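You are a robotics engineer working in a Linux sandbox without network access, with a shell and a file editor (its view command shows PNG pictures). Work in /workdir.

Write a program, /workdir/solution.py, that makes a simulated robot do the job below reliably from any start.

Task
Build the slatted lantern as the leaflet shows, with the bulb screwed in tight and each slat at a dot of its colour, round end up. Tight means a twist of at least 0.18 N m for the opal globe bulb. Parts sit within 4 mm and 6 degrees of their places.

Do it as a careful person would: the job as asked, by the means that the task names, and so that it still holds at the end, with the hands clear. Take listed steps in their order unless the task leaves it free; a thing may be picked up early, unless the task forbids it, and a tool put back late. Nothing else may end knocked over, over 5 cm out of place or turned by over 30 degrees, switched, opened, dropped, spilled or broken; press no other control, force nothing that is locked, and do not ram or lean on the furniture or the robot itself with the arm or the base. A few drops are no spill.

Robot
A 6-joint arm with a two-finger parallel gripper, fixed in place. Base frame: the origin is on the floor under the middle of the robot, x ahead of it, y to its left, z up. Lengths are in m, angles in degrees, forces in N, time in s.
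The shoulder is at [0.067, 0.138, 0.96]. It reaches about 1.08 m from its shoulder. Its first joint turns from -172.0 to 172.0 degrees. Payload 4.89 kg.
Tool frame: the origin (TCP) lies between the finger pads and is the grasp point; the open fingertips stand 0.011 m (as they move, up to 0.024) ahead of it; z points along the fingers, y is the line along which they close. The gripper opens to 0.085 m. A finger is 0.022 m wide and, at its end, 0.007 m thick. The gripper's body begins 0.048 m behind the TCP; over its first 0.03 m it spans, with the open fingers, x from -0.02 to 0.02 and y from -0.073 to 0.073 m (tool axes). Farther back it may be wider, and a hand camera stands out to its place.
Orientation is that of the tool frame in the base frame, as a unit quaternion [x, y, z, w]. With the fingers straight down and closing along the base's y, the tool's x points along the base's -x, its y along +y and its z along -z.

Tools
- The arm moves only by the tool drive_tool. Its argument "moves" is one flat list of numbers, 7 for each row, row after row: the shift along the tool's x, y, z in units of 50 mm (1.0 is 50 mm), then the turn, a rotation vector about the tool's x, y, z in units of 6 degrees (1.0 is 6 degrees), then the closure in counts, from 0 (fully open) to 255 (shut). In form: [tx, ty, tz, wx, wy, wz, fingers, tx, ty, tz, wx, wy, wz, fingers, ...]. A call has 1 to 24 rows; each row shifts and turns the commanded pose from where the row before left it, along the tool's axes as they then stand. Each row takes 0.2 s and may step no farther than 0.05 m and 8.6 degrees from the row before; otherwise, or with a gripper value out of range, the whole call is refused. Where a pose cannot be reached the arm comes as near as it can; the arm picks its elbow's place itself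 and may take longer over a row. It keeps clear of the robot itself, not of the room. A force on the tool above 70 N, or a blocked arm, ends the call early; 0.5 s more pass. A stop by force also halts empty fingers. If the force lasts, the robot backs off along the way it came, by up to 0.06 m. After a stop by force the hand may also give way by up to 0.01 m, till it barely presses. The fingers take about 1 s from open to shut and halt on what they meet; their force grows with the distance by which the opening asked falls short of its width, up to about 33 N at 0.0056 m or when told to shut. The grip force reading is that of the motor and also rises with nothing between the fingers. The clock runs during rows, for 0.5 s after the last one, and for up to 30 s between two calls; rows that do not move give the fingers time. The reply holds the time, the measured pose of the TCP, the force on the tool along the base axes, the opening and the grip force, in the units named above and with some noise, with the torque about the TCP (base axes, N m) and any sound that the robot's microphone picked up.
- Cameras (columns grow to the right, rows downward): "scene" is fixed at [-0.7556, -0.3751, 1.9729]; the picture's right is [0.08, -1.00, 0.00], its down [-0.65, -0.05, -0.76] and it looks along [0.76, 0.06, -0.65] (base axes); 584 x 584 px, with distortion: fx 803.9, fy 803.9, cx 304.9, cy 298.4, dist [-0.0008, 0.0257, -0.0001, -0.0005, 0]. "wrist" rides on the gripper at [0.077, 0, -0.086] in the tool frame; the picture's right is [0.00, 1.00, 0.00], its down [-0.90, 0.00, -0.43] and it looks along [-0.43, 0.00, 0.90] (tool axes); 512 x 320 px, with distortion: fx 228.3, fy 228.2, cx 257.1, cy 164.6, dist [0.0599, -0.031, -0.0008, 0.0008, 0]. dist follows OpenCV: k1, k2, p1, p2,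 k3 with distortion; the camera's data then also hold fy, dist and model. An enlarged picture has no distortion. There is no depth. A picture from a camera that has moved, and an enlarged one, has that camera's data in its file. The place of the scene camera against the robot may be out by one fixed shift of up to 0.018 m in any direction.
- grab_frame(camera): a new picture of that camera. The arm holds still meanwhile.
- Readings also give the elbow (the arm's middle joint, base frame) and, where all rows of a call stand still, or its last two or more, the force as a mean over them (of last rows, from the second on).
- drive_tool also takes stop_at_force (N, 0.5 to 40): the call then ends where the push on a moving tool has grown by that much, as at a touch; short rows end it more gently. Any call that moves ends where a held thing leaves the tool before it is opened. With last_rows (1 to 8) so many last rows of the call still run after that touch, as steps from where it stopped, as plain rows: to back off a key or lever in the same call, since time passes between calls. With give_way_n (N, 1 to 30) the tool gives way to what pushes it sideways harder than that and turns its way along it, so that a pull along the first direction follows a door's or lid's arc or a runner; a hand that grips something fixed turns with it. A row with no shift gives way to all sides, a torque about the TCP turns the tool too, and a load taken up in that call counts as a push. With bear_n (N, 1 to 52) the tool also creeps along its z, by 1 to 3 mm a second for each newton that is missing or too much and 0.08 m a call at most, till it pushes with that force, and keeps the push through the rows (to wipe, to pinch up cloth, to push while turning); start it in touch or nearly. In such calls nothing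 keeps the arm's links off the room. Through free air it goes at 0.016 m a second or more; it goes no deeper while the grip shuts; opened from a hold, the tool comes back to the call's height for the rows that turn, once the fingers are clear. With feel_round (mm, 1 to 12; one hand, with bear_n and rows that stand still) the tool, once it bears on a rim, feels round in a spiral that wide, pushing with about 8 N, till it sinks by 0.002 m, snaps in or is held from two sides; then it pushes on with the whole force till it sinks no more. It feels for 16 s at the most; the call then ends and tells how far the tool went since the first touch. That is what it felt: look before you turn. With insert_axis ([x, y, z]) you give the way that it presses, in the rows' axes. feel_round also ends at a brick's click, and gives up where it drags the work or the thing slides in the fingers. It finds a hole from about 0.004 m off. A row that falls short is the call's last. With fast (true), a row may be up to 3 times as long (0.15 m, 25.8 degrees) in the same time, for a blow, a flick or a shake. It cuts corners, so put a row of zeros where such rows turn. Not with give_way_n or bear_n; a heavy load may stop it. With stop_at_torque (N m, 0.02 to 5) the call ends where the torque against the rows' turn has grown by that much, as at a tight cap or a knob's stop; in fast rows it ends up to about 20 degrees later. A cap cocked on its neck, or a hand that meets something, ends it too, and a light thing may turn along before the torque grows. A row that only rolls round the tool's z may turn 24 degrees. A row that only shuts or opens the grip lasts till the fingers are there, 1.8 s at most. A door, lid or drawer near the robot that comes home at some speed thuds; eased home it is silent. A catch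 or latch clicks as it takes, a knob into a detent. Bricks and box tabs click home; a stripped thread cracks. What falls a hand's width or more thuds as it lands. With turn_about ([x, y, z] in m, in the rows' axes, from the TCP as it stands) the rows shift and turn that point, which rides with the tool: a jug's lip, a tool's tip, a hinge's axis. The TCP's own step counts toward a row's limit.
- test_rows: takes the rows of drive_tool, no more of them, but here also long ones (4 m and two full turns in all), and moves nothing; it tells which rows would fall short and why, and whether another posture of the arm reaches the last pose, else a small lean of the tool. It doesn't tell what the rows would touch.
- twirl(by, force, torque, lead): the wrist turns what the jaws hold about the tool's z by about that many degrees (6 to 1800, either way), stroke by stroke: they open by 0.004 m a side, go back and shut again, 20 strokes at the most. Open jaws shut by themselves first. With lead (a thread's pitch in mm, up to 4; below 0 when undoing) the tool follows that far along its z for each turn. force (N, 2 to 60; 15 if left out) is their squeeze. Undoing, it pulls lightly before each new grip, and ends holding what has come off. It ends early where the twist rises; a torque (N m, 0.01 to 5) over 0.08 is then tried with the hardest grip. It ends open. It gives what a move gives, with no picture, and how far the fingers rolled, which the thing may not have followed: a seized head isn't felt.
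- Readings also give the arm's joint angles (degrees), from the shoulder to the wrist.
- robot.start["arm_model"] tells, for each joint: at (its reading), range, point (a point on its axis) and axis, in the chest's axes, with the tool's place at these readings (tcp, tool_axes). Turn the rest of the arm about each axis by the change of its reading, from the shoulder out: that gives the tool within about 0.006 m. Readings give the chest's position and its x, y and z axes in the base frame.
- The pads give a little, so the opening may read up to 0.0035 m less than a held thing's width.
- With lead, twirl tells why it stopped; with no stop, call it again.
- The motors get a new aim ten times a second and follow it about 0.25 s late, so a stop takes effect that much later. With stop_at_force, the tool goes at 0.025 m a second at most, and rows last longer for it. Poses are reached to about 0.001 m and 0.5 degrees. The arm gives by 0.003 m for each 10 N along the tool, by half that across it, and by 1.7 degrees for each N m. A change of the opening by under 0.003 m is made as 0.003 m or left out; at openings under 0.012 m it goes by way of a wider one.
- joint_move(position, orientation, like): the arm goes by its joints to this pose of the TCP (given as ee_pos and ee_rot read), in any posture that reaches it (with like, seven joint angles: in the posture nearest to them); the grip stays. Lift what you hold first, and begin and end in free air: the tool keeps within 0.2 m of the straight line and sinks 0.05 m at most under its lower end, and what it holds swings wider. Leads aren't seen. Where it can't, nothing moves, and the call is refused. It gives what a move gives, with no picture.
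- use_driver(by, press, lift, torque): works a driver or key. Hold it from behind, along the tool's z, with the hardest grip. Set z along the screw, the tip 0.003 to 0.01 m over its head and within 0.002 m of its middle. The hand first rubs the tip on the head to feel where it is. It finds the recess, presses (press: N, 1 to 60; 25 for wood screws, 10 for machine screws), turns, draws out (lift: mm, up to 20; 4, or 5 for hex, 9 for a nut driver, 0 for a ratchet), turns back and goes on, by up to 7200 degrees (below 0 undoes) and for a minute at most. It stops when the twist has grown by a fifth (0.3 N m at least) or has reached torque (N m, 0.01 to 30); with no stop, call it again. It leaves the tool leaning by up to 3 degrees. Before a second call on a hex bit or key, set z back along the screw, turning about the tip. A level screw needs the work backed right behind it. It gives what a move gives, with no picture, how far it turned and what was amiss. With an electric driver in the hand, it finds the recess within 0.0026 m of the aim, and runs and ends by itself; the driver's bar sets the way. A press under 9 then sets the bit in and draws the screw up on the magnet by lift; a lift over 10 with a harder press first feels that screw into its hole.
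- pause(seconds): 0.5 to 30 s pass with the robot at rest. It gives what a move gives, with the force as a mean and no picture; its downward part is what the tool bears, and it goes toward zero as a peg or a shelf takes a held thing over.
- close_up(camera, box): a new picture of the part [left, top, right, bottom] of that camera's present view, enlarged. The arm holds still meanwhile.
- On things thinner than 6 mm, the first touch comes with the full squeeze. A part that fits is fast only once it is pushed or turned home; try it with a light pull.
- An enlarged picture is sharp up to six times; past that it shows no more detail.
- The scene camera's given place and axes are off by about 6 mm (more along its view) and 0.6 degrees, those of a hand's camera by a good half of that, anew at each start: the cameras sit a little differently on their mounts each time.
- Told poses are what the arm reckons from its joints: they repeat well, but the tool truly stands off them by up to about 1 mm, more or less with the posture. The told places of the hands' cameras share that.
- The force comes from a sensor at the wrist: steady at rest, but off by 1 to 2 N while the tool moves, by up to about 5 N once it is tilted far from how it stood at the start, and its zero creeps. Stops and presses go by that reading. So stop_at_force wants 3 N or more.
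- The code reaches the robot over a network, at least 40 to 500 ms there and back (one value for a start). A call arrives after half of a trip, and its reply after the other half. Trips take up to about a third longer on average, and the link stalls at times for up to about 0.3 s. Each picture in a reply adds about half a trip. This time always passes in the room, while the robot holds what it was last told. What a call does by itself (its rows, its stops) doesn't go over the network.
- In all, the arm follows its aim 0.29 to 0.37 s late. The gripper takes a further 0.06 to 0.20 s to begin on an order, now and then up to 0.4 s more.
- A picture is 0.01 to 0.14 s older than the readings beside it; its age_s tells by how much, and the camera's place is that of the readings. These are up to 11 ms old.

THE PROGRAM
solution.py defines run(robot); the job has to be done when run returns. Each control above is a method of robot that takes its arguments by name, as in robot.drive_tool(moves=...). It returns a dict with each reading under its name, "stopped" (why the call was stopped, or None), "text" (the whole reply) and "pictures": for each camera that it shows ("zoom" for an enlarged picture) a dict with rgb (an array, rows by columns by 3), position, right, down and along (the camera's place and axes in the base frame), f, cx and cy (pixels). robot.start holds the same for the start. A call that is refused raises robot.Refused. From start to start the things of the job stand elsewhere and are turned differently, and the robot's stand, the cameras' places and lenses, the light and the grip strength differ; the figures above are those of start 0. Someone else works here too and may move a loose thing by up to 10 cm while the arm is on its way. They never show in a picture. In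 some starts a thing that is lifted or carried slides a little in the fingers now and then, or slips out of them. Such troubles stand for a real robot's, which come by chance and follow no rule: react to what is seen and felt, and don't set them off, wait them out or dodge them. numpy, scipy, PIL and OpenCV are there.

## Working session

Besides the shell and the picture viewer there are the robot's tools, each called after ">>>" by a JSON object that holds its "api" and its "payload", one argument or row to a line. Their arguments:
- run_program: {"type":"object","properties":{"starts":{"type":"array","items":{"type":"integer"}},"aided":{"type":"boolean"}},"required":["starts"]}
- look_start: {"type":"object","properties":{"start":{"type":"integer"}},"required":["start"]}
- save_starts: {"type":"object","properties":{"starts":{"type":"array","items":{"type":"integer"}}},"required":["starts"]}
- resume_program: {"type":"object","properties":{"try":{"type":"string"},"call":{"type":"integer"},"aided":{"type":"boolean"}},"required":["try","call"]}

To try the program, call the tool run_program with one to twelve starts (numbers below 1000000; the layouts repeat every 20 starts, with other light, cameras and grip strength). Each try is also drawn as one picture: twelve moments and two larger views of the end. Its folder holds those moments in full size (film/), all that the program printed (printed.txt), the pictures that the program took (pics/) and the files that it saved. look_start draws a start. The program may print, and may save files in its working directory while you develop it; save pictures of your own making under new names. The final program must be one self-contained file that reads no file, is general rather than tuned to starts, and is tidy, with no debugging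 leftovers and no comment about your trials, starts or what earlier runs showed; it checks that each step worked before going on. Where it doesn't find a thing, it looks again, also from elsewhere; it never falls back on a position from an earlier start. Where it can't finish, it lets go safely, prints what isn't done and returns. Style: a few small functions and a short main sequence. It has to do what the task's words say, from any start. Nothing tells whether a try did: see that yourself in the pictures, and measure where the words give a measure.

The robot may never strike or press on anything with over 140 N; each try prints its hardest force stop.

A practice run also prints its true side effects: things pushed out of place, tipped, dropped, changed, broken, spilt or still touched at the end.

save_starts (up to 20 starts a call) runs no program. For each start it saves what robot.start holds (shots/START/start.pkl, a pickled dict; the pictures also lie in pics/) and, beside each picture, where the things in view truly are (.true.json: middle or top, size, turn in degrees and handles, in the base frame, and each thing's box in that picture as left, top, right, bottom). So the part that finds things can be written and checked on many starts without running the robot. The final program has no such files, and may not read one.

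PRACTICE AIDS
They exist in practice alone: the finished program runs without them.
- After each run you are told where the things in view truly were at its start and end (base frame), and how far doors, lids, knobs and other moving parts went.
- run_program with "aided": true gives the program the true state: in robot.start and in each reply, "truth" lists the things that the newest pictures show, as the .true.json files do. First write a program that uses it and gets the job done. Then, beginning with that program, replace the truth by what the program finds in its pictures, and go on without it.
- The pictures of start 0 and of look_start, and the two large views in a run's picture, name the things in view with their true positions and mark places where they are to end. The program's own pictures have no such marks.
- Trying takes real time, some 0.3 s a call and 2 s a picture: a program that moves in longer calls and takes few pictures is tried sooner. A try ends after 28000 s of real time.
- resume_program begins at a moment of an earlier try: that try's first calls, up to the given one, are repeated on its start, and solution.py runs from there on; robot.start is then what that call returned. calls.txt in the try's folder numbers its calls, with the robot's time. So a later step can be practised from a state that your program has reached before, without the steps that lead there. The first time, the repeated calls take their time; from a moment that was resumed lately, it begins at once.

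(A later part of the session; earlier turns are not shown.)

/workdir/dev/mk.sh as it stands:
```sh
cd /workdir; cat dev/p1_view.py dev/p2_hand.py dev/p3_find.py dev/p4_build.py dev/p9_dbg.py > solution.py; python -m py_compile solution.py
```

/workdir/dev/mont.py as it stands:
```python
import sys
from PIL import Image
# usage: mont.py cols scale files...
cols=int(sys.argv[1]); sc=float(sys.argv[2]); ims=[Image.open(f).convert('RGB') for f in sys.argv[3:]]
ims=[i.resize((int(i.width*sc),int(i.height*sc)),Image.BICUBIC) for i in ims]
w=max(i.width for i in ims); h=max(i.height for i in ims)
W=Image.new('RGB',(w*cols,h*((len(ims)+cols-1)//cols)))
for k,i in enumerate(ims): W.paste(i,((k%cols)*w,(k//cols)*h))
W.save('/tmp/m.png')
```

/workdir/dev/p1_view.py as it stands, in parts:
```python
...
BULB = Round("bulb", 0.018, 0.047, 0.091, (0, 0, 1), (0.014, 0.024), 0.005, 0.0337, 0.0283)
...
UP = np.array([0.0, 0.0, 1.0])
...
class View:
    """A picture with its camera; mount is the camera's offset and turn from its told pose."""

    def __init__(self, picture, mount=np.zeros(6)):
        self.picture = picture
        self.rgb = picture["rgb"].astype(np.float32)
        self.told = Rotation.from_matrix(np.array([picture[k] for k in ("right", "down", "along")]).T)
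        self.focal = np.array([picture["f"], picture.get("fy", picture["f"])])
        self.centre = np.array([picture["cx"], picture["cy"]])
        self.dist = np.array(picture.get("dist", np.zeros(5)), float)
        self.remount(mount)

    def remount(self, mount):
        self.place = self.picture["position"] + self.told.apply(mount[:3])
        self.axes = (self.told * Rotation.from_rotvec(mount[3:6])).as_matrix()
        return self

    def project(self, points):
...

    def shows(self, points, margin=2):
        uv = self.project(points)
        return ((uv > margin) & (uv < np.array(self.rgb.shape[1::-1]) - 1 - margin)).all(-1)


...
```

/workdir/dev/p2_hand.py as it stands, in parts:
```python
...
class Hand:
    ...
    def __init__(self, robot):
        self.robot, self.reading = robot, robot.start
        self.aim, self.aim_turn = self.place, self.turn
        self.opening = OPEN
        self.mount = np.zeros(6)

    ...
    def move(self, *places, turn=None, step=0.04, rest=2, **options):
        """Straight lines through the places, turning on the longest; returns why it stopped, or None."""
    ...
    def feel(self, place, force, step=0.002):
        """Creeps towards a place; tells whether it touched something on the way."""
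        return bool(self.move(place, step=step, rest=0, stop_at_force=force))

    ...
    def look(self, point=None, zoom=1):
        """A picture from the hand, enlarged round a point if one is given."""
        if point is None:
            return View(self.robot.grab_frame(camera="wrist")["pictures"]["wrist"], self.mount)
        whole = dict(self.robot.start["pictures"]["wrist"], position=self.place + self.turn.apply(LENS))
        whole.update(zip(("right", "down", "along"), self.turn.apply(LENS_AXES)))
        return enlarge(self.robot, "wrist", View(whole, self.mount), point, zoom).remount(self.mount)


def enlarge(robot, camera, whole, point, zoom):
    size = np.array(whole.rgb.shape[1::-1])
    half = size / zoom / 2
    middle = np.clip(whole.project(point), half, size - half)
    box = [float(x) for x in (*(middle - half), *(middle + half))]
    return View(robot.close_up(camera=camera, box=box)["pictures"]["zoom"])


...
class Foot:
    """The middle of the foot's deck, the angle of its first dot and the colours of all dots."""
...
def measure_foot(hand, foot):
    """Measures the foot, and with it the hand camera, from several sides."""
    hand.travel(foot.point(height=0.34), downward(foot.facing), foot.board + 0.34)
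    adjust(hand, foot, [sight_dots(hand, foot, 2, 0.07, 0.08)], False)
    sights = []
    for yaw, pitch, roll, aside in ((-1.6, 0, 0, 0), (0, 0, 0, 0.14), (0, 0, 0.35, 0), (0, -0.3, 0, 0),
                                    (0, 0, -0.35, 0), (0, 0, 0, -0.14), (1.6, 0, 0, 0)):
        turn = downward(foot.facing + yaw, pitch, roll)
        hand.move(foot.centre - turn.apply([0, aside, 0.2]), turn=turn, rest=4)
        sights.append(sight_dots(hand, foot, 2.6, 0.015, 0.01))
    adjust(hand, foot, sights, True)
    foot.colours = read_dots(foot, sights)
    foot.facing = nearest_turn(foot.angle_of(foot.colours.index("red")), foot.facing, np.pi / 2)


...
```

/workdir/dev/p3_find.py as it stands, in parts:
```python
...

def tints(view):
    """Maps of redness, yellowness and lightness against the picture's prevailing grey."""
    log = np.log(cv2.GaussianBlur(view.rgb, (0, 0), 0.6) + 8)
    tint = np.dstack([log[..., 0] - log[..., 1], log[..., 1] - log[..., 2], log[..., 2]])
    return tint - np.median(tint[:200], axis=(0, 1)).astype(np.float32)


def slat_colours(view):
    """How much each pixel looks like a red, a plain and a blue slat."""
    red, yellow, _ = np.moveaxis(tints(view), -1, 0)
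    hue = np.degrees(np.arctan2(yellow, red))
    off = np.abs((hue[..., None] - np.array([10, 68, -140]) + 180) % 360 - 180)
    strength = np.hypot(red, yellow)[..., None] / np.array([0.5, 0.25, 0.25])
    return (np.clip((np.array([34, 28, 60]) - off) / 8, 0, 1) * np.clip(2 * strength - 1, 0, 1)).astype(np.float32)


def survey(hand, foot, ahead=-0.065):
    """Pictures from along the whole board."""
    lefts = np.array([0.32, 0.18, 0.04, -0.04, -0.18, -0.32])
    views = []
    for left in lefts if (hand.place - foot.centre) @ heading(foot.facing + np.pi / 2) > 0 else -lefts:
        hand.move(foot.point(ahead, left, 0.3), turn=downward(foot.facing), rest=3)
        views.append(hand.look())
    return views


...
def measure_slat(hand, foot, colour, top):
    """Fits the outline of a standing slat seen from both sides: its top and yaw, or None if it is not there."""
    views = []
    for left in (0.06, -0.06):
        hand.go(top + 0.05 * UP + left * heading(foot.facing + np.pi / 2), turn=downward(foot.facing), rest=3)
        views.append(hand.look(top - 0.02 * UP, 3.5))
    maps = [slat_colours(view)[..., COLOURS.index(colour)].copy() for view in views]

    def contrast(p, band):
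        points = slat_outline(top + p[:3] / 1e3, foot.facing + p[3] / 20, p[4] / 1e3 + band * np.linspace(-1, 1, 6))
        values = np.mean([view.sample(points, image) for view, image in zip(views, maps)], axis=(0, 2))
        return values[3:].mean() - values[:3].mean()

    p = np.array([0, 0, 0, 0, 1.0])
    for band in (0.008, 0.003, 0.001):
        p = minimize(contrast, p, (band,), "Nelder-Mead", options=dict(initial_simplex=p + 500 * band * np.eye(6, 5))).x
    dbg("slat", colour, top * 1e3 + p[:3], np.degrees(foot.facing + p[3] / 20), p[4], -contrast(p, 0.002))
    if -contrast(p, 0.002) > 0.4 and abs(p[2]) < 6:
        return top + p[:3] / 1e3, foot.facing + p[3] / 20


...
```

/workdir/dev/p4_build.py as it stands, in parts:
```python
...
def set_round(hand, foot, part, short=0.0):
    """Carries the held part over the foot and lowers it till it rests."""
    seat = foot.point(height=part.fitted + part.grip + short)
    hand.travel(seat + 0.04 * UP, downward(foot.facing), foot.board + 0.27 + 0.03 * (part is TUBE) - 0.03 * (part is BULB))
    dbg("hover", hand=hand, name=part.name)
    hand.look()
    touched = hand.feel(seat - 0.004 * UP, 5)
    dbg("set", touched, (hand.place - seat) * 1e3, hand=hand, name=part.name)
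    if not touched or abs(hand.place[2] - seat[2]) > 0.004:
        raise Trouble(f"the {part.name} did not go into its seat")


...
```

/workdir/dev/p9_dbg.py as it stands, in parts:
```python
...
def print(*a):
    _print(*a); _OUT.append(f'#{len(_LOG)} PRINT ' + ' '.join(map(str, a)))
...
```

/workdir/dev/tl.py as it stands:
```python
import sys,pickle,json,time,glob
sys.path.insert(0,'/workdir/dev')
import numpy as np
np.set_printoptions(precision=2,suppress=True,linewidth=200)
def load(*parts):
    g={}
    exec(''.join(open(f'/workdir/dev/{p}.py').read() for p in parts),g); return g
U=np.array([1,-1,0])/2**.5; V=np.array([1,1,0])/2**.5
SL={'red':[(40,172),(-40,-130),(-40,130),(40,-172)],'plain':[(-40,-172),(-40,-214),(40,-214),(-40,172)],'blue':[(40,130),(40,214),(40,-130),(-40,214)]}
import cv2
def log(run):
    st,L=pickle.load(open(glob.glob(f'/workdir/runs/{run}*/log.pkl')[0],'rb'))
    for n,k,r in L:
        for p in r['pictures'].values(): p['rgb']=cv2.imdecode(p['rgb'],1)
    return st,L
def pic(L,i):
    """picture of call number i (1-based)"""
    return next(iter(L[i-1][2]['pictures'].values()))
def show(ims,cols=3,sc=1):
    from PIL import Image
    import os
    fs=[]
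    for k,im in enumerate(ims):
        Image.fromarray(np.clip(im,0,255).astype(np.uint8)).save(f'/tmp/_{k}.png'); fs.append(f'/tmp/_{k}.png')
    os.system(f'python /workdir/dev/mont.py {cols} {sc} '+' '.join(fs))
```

View /tmp/m.png

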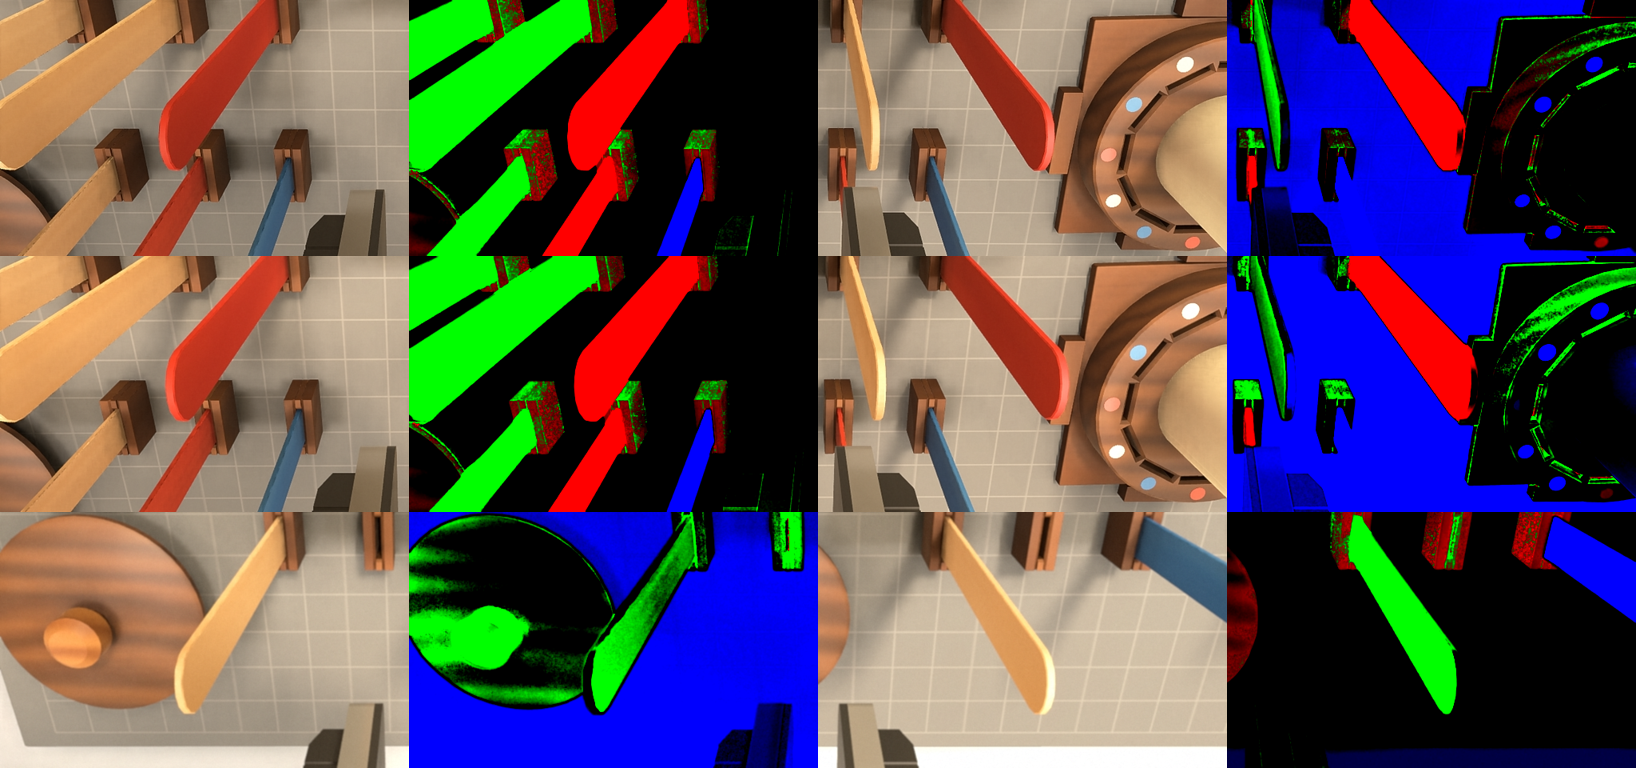

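```bash
cd /workdir; cat > /tmp/a.py <<'E'
from tl import *
for s in (0,2,5,6):
    st,L=log(f'016_start{s}')
    out=[]
    for i,(n,k,r) in enumerate(L):
        for c,p in r['pictures'].items():
            if c=='scene' or k.get('camera')=='scene' or n not in('grab_frame','close_up'): continue
            lg=np.log(p['rgb'][:200].astype(float)+8); t=np.dstack([lg[...,0]-lg[...,1],lg[...,1]-lg[...,2],lg[...,2]])
            out.append((n=='grab_frame',*np.median(t,(0,1)),*np.percentile(t[...,0],[20]),*np.percentile(t[...,1],[20])))
    o=np.array(out)
    for w in (1,0): print(s,w,np.percentile(o[o[:,0]==w][:,1:],[0,10,50,90,100],axis=0).T.round(2).tolist())
E
/tmp/py /tmp/a.py
```

```text
0 1 [[0.07, 0.08, 0.09, 0.09, 0.11], [0.13, 0.14, 0.16, 0.17, 0.18], [4.42, 4.57, 4.68, 4.79, 4.85], [0.05, 0.06, 0.06, 0.08, 0.08], [0.11, 0.11, 0.13, 0.15, 0.15]]
0 0 [[0.08, 0.09, 0.09, 0.31, 0.35], [0.14, 0.16, 0.17, 0.34, 0.39], [4.2, 4.5, 4.68, 4.87, 4.98], [-0.15, 0.07, 0.08, 0.09, 0.09], [-0.08, 0.14, 0.15, 0.16, 0.17]]
2 1 [[0.08, 0.09, 0.09, 0.1, 0.1], [0.11, 0.13, 0.14, 0.15, 0.16], [4.51, 4.7, 4.8, 4.89, 4.98], [0.06, 0.06, 0.07, 0.09, 0.09], [0.09, 0.1, 0.1, 0.13, 0.13]]
2 0 [[0.09, 0.09, 0.1, 0.31, 0.35], [0.13, 0.14, 0.15, 0.32, 0.37], [4.32, 4.49, 4.82, 4.97, 5.07], [-0.18, 0.08, 0.09, 0.1, 0.1], [-0.09, 0.12, 0.13, 0.14, 0.15]]
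5 1 [[0.09, 0.09, 0.1, 0.11, 0.12], [0.13, 0.14, 0.15, 0.16, 0.19], [4.62, 4.67, 4.82, 4.91, 4.97], [0.07, 0.07, 0.08, 0.1, 0.1], [0.1, 0.11, 0.12, 0.14, 0.15]]
5 0 [[0.1, 0.1, 0.11, 0.32, 0.36], [0.14, 0.15, 0.16, 0.33, 0.38], [4.36, 4.55, 4.86, 4.99, 5.11], [-0.23, 0.09, 0.1, 0.11, 0.11], [-0.15, 0.13, 0.15, 0.16, 0.16]]
6 1 [[0.11, 0.11, 0.12, 0.13, 0.13], [0.16, 0.17, 0.18, 0.19, 0.21], [4.6, 4.66, 4.79, 4.88, 4.94], [0.05, 0.08, 0.1, 0.11, 0.12], [0.13, 0.13, 0.15, 0.17, 0.18]]
6 0 [[0.12, 0.12, 0.13, 0.33, 0.37], [0.17, 0.18, 0.19, 0.36, 0.42], [4.25, 4.38, 4.8, 4.91, 5.02], [-0.18, 0.11, 0.12, 0.12, 0.13], [-0.1, 0.16, 0.17, 0.18, 0.19]]
```

```bash
cd /workdir; python - <<'E'
def sub(f,a,b,n=1):
    s=open(f'dev/{f}.py').read(); assert a in s,(f,a); open(f'dev/{f}.py','w').write(s.replace(a,b) if n==0 else s.replace(a,b,n))
sub('p1_view','''    def __init__(self, picture, mount=np.zeros(6)):
        self.picture = picture
''','''    def __init__(self, picture, mount=np.zeros(6), grey=np.zeros(3)):
        self.picture, self.grey = picture, grey
''')
sub('p1_view','''    def shows(self''','''    def tints(self):
        """Maps of redness, yellowness and lightness, taken from those of grey."""
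        log = np.log(cv2.GaussianBlur(self.rgb, (0, 0), 0.6) + 8)
        return np.dstack([log[..., 0] - log[..., 1], log[..., 1] - log[..., 2], log[..., 2]]) - np.float32(self.grey)

    def shows(self''')
s=open('dev/p3_find.py').read(); i=s.index('def tints'); j=s.index('def slat_colours'); s=s[:i]+s[j:]; s=s.replace('tints(view)','view.tints()'); open('dev/p3_find.py','w').write(s)
sub('p2_hand','self.mount = np.zeros(6)','self.mount, self.grey = np.zeros(6), np.zeros(3)')
sub('p2_hand','["wrist"], self.mount)','["wrist"], self.mount, self.grey)')
sub('p2_hand','''        return enlarge(self.robot, "wrist", View(whole, self.mount), point, zoom).remount(self.mount)


def enlarge(robot, camera, whole, point, zoom):
    size = np.array(whole.rgb.shape[1::-1])
    half = size / zoom / 2
    middle = np.clip(whole.project(point), half, size - half)
    box = [float(x) for x in (*(middle - half), *(middle + half))]
    return View(robot.close_up(camera=camera, box=box)["pictures"]["zoom"])
''','''        size = np.array(whole["rgb"].shape[1::-1])
        half = size / zoom / 2
        middle = np.clip(View(whole, self.mount).project(point), half, size - half)
        box = [float(x) for x in (*(middle - half), *(middle + half))]
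        return View(self.robot.close_up(camera="wrist", box=box)["pictures"]["zoom"], self.mount, self.grey)
''')
sub('p2_hand','''    sights = []
    for yaw''','''    hand.grey = hand.grey + np.median(hand.look().tints()[:200], axis=(0, 1))
    sights = []
    for yaw''')
sub('p2_hand','''        return bool(self.move(place, step=step, rest=0, stop_at_force=force))''','''        before = self.force
        return bool(self.move(place, step=step, stop_at_force=force)) or np.linalg.norm(self.force - before) > force''')
sub('p4_build','touched = hand.feel(seat - 0.004 * UP, 5)','touched = hand.feel(seat - 0.005 * UP, 12 if part is BULB else 5)')
sub('p4_build','''    hand.look()
    touched''','''    hand.look(hand.place - part.grip * UP, 1.8)
    touched''')
E
cat > /tmp/a.py <<'E'
from tl import *
import re
g=load('p1_view','p2_hand','p3_find'); globals().update(g)
def dbg(*a,**k):
    if a[0]=='slat': print(a[1][0],f'{a[3]:.1f} {a[4]:.1f} {a[5]:.2f} z{a[2][2]:.0f}',end=' | ')
g['dbg']=dbg
class H:
    def go(s,*a,**k): pass
    def look(s,*a): return s.q.pop(0)
for s in (0,2,5,6):
    st,L=log(f'016_start{s}'); txt=open(f'runs/016_start{s}/dbg.txt').read()
    n=[float(x) for x in re.findall(r'-?\d+\.\d+',txt.split('\n')[0])]
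    foot=Foot(np.array(n[:3])/1e3,np.radians(n[3])); foot.facing=np.radians(n[4]); mount=np.r_[np.array(n[5:8])/1e3,np.radians(n[8:11])]
    grey=np.median(View(pic(L,23)).tints()[:200],(0,1))
    for m in re.finditer(r'#(\d+) slat (\w+) \[(.*?)\]',txt):
        i=int(m[1]); h=H(); h.q=[View(pic(L,j),mount,grey) for j in (i-2,i)]
        top=np.array([float(x) for x in m[3].split()])/1e3+[.003,-.003,0]; top[2]=foot.board+.15
        measure_slat(h,foot,m[2],top)
    print()
E
/tmp/py /tmp/a.py
```

```text
r -45.0 0.9 0.83 z907 | r -40.6 1.7 0.59 z908 | r -44.6 0.9 0.89 z911 | r -44.7 0.9 0.89 z911 | p -44.0 0.9 0.82 z907 | p -43.9 1.1 0.86 z907 | p -44.1 1.1 0.82 z907 | p -44.1 0.8 0.79 z907 | b -44.5 0.9 0.88 z912 | b -44.7 0.9 0.90 z911 | b -44.9 0.9 0.90 z911 | b -44.7 0.9 0.89 z911 | 
r -45.3 0.9 0.77 z910 | r -39.2 2.6 0.54 z907 | r -45.1 1.0 0.89 z910 | r -44.8 0.9 0.89 z910 | p -44.5 1.1 0.86 z907 | p -44.9 1.0 0.85 z907 | p -44.4 1.0 0.82 z907 | p -44.6 0.8 0.80 z906 | b -45.1 0.9 0.89 z911 | b -45.0 0.9 0.89 z911 | b -45.1 0.9 0.88 z911 | b -45.2 0.9 0.89 z910 | 
r -44.5 0.9 0.80 z910 | r -44.9 0.9 0.83 z907 | r -45.0 0.9 0.90 z910 | r -44.8 1.0 0.87 z909 | p -44.1 1.1 0.88 z907 | p -43.0 0.7 0.75 z909 | p -44.2 1.0 0.82 z906 | p -44.1 0.9 0.82 z906 | b -44.7 0.9 0.89 z911 | b -44.8 0.8 0.90 z911 | b -44.9 0.9 0.89 z910 | b -44.8 0.8 0.90 z911 | 
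r -45.1 0.9 0.80 z908 | r -44.9 0.9 0.81 z911 | r -45.2 0.9 0.89 z911 | r -44.9 1.0 0.87 z910 | p -44.5 1.1 0.88 z907 | p -44.7 0.9 0.77 z909 | p -44.4 1.0 0.80 z907 | p -44.8 0.3 0.83 z908 | b -45.2 0.8 0.90 z911 | b -45.0 0.9 0.89 z911 | b -45.1 0.9 0.89 z911 | b -45.2 0.9 0.90 z911 | 
```

```bash
cd /workdir; cat >> dev/tl.py <<'E'
def sub(f,a,b,n=1):
    s=open(f'/workdir/dev/{f}.py').read(); assert a in s,(f,a); open(f'/workdir/dev/{f}.py','w').write(s.replace(a,b) if n==0 else s.replace(a,b,n))
E
/tmp/py - <<'E'
from tl import *
sub('p3_find','''    strength = np.hypot(red, yellow)[..., None] / np.array([0.5, 0.25, 0.25])
    return (np.clip((np.array([34, 28, 60]) - off) / 8, 0, 1) * np.clip(2 * strength - 1, 0, 1)).astype(np.float32)''',
'''    strength = (np.hypot(red, yellow)[..., None] - np.array([0.45, 0.12, 0.12])) / 0.12
    return (np.clip((np.array([28, 28, 60]) - off) / 8, 0, 1) * np.clip(strength, 0, 1)).astype(np.float32)''')
E
cat >> /tmp/a.py <<'E'
ims=[]
for s,i in ((2,116),(0,118)):
    st,L=log(f'016_start{s}'); grey=np.median(View(pic(L,23)).tints()[:200],(0,1))
    for j in (i-2,i):
        v=View(pic(L,j),grey=grey); ims+= [v.rgb, slat_colours(v)*255]
show(ims,4,.8)
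E
/tmp/py /tmp/a.py
```

```text
r -45.0 0.8 0.82 z909 | r -44.7 0.8 0.81 z911 | r -44.8 0.8 0.87 z910 | r -44.7 0.8 0.90 z911 | p -44.0 0.9 0.82 z907 | p -43.9 1.2 0.86 z907 | p -44.0 1.1 0.82 z907 | p -44.4 0.9 0.78 z907 | b -44.5 0.9 0.88 z912 | b -44.6 0.9 0.90 z911 | b -44.9 0.9 0.90 z911 | b -44.7 0.9 0.88 z911 | 
r -45.3 0.9 0.84 z907 | r -38.8 2.7 0.57 z905 | r -45.1 0.8 0.89 z910 | r -45.0 0.8 0.87 z909 | p -44.4 1.1 0.83 z908 | p -44.9 1.0 0.85 z907 | p -44.4 1.0 0.82 z907 | p -44.9 0.8 0.80 z907 | b -45.0 0.9 0.89 z911 | b -45.0 0.9 0.89 z911 | b -45.1 0.9 0.88 z911 | b -45.2 0.9 0.89 z910 | 
r -44.6 0.8 0.83 z909 | r -45.0 0.7 0.84 z909 | r -45.1 0.7 0.88 z909 | r -44.7 0.8 0.87 z907 | p -44.1 1.1 0.88 z907 | p -43.4 0.7 0.82 z907 | p -44.3 1.0 0.82 z906 | p -44.2 0.9 0.82 z906 | b -44.7 0.9 0.89 z911 | b -44.8 0.8 0.90 z911 | b -44.9 0.9 0.89 z910 | b -44.8 0.8 0.90 z911 | 
r -45.1 0.7 0.79 z909 | r -45.1 0.8 0.83 z909 | r -45.3 0.8 0.87 z910 | r -44.9 0.9 0.87 z910 | p -44.5 1.1 0.87 z907 | p -44.8 0.9 0.77 z909 | p -44.5 1.1 0.80 z906 | p -44.6 0.4 0.83 z908 | b -45.2 0.9 0.90 z911 | b -45.0 1.0 0.89 z911 | b -45.1 0.9 0.89 z912 | b -45.1 0.9 0.89 z911 | Traceback (most recent call last):
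  File "/tmp/a.py", line 24, in <module>
    v=View(pic(L,j),grey=grey); ims+= [v.rgb, slat_colours(v)*255]
           ~~~^^^^^
  File "/workdir/dev/tl.py", line 18, in pic
    return next(iter(L[i-1][2]['pictures'].values()))
StopIteration
```

View /tmp/m.png

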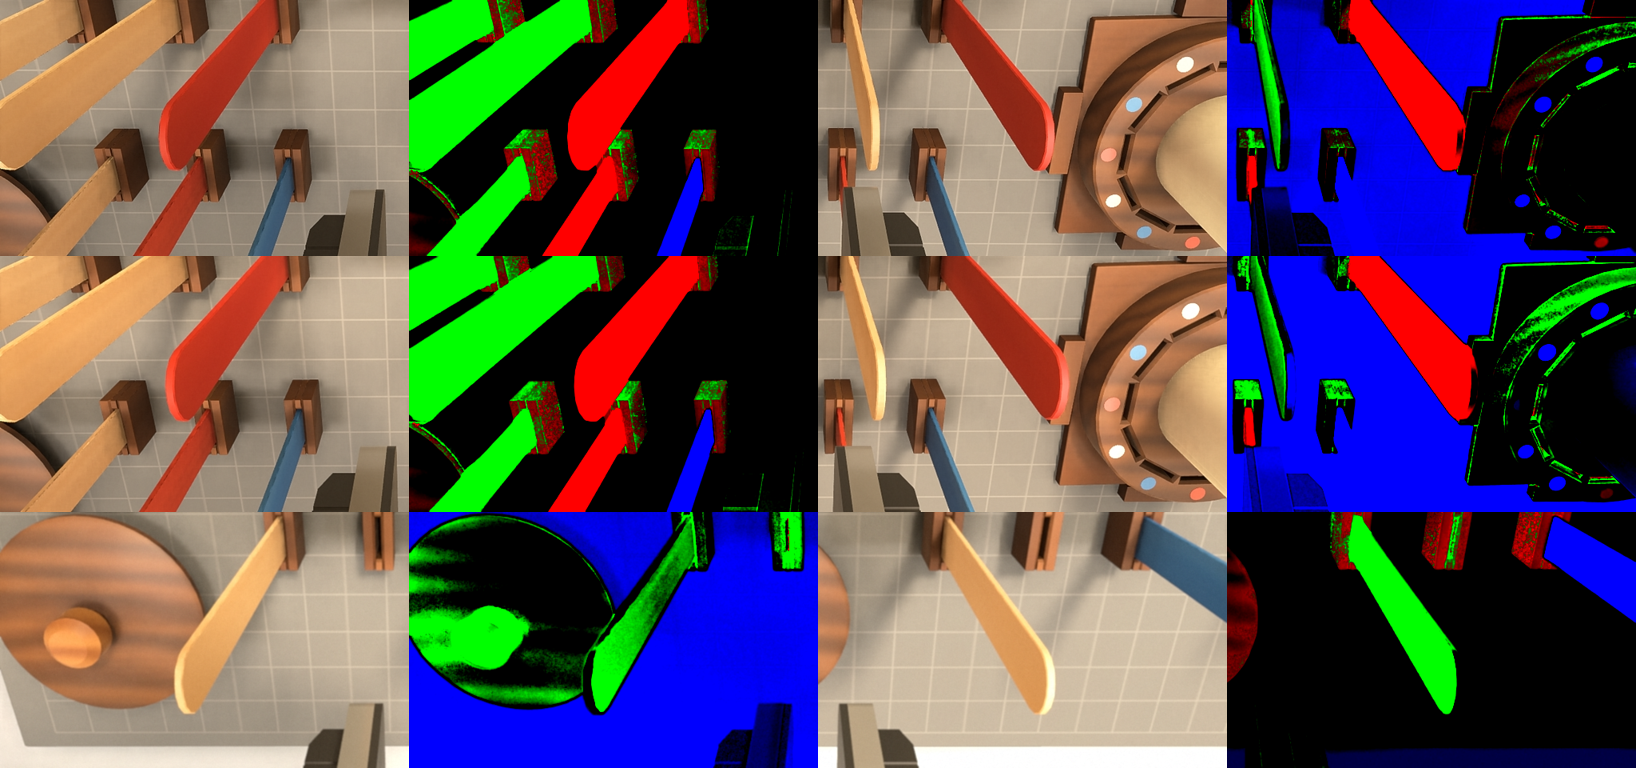

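```bash
cd /workdir; /tmp/py - <<'E'
from tl import *
sub('p3_find','p[4] / 1e3 + band','SLAT_T / 2 + band')
sub('p3_find','''    p = np.array([0, 0, 0, 0, 1.0])
    for band in (0.008, 0.003, 0.001):
        p = minimize(contrast, p, (band,), "Nelder-Mead", options=dict(initial_simplex=p + 500 * band * np.eye(6, 5))).x
''','''    p = min((np.array([x, y, 0.0, 0.0]) for x in range(-8, 9, 2) for y in range(-8, 9, 2)), key=lambda p: contrast(p, 0.004))
    for band in (0.0025, 0.001):
        p = minimize(contrast, p, (band,), "Nelder-Mead", options=dict(initial_simplex=p + 500 * band * np.eye(5, 4))).x
''')
sub('p3_find','p[4], -contrast','0.0, -contrast')
sub('p3_find','-contrast(p, 0.002) > 0.4','-contrast(p, 0.002) > 0.6')
s=open('/tmp/a.py').read(); open('/tmp/a.py','w').write(s[:s.index('ims=[]')])
E
/tmp/py /tmp/a.py; sh dev/mk.sh
```

```text
r -45.2 0.0 0.83 z907 | r -45.1 0.0 0.79 z911 | r -44.1 0.0 0.84 z910 | r -44.4 0.0 0.86 z910 | p -44.0 0.0 0.82 z907 | p -43.8 0.0 0.84 z907 | p -44.1 0.0 0.82 z907 | p -44.4 0.0 0.78 z907 | b -44.6 0.0 0.88 z911 | b -44.6 0.0 0.89 z911 | b -44.9 0.0 0.89 z911 | b -44.6 0.0 0.89 z911 | 
r -44.9 0.0 0.79 z908 | r -44.6 0.0 0.78 z908 | r -44.7 0.0 0.86 z910 | r -44.5 0.0 0.84 z910 | p -44.5 0.0 0.85 z907 | p -44.9 0.0 0.85 z907 | p -44.4 0.0 0.82 z907 | p -44.9 0.0 0.79 z906 | b -45.1 0.0 0.89 z911 | b -45.0 0.0 0.89 z911 | b -45.0 0.0 0.88 z911 | b -45.2 0.0 0.89 z910 | 
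r -43.7 0.0 0.80 z910 | r -44.5 0.0 0.81 z907 | r -45.0 0.0 0.82 z909 | r -44.8 0.0 0.86 z907 | p -44.1 0.0 0.87 z907 | p -43.6 0.0 0.77 z907 | p -44.4 0.0 0.81 z906 | p -44.2 0.0 0.82 z906 | b -44.7 0.0 0.88 z911 | b -44.8 0.0 0.89 z910 | b -45.0 0.0 0.89 z910 | b -44.8 0.0 0.88 z911 | 
r -44.7 0.0 0.80 z907 | r -44.5 0.0 0.81 z908 | r -44.9 0.0 0.83 z910 | r -44.8 0.0 0.86 z909 | p -44.5 0.0 0.86 z907 | p -44.8 0.0 0.80 z907 | p -44.4 0.0 0.80 z906 | p -42.4 0.0 0.71 z907 | b -45.2 0.0 0.90 z911 | b -45.0 0.0 0.89 z911 | b -45.0 0.0 0.89 z911 | b -45.1 0.0 0.89 z911 | 
```

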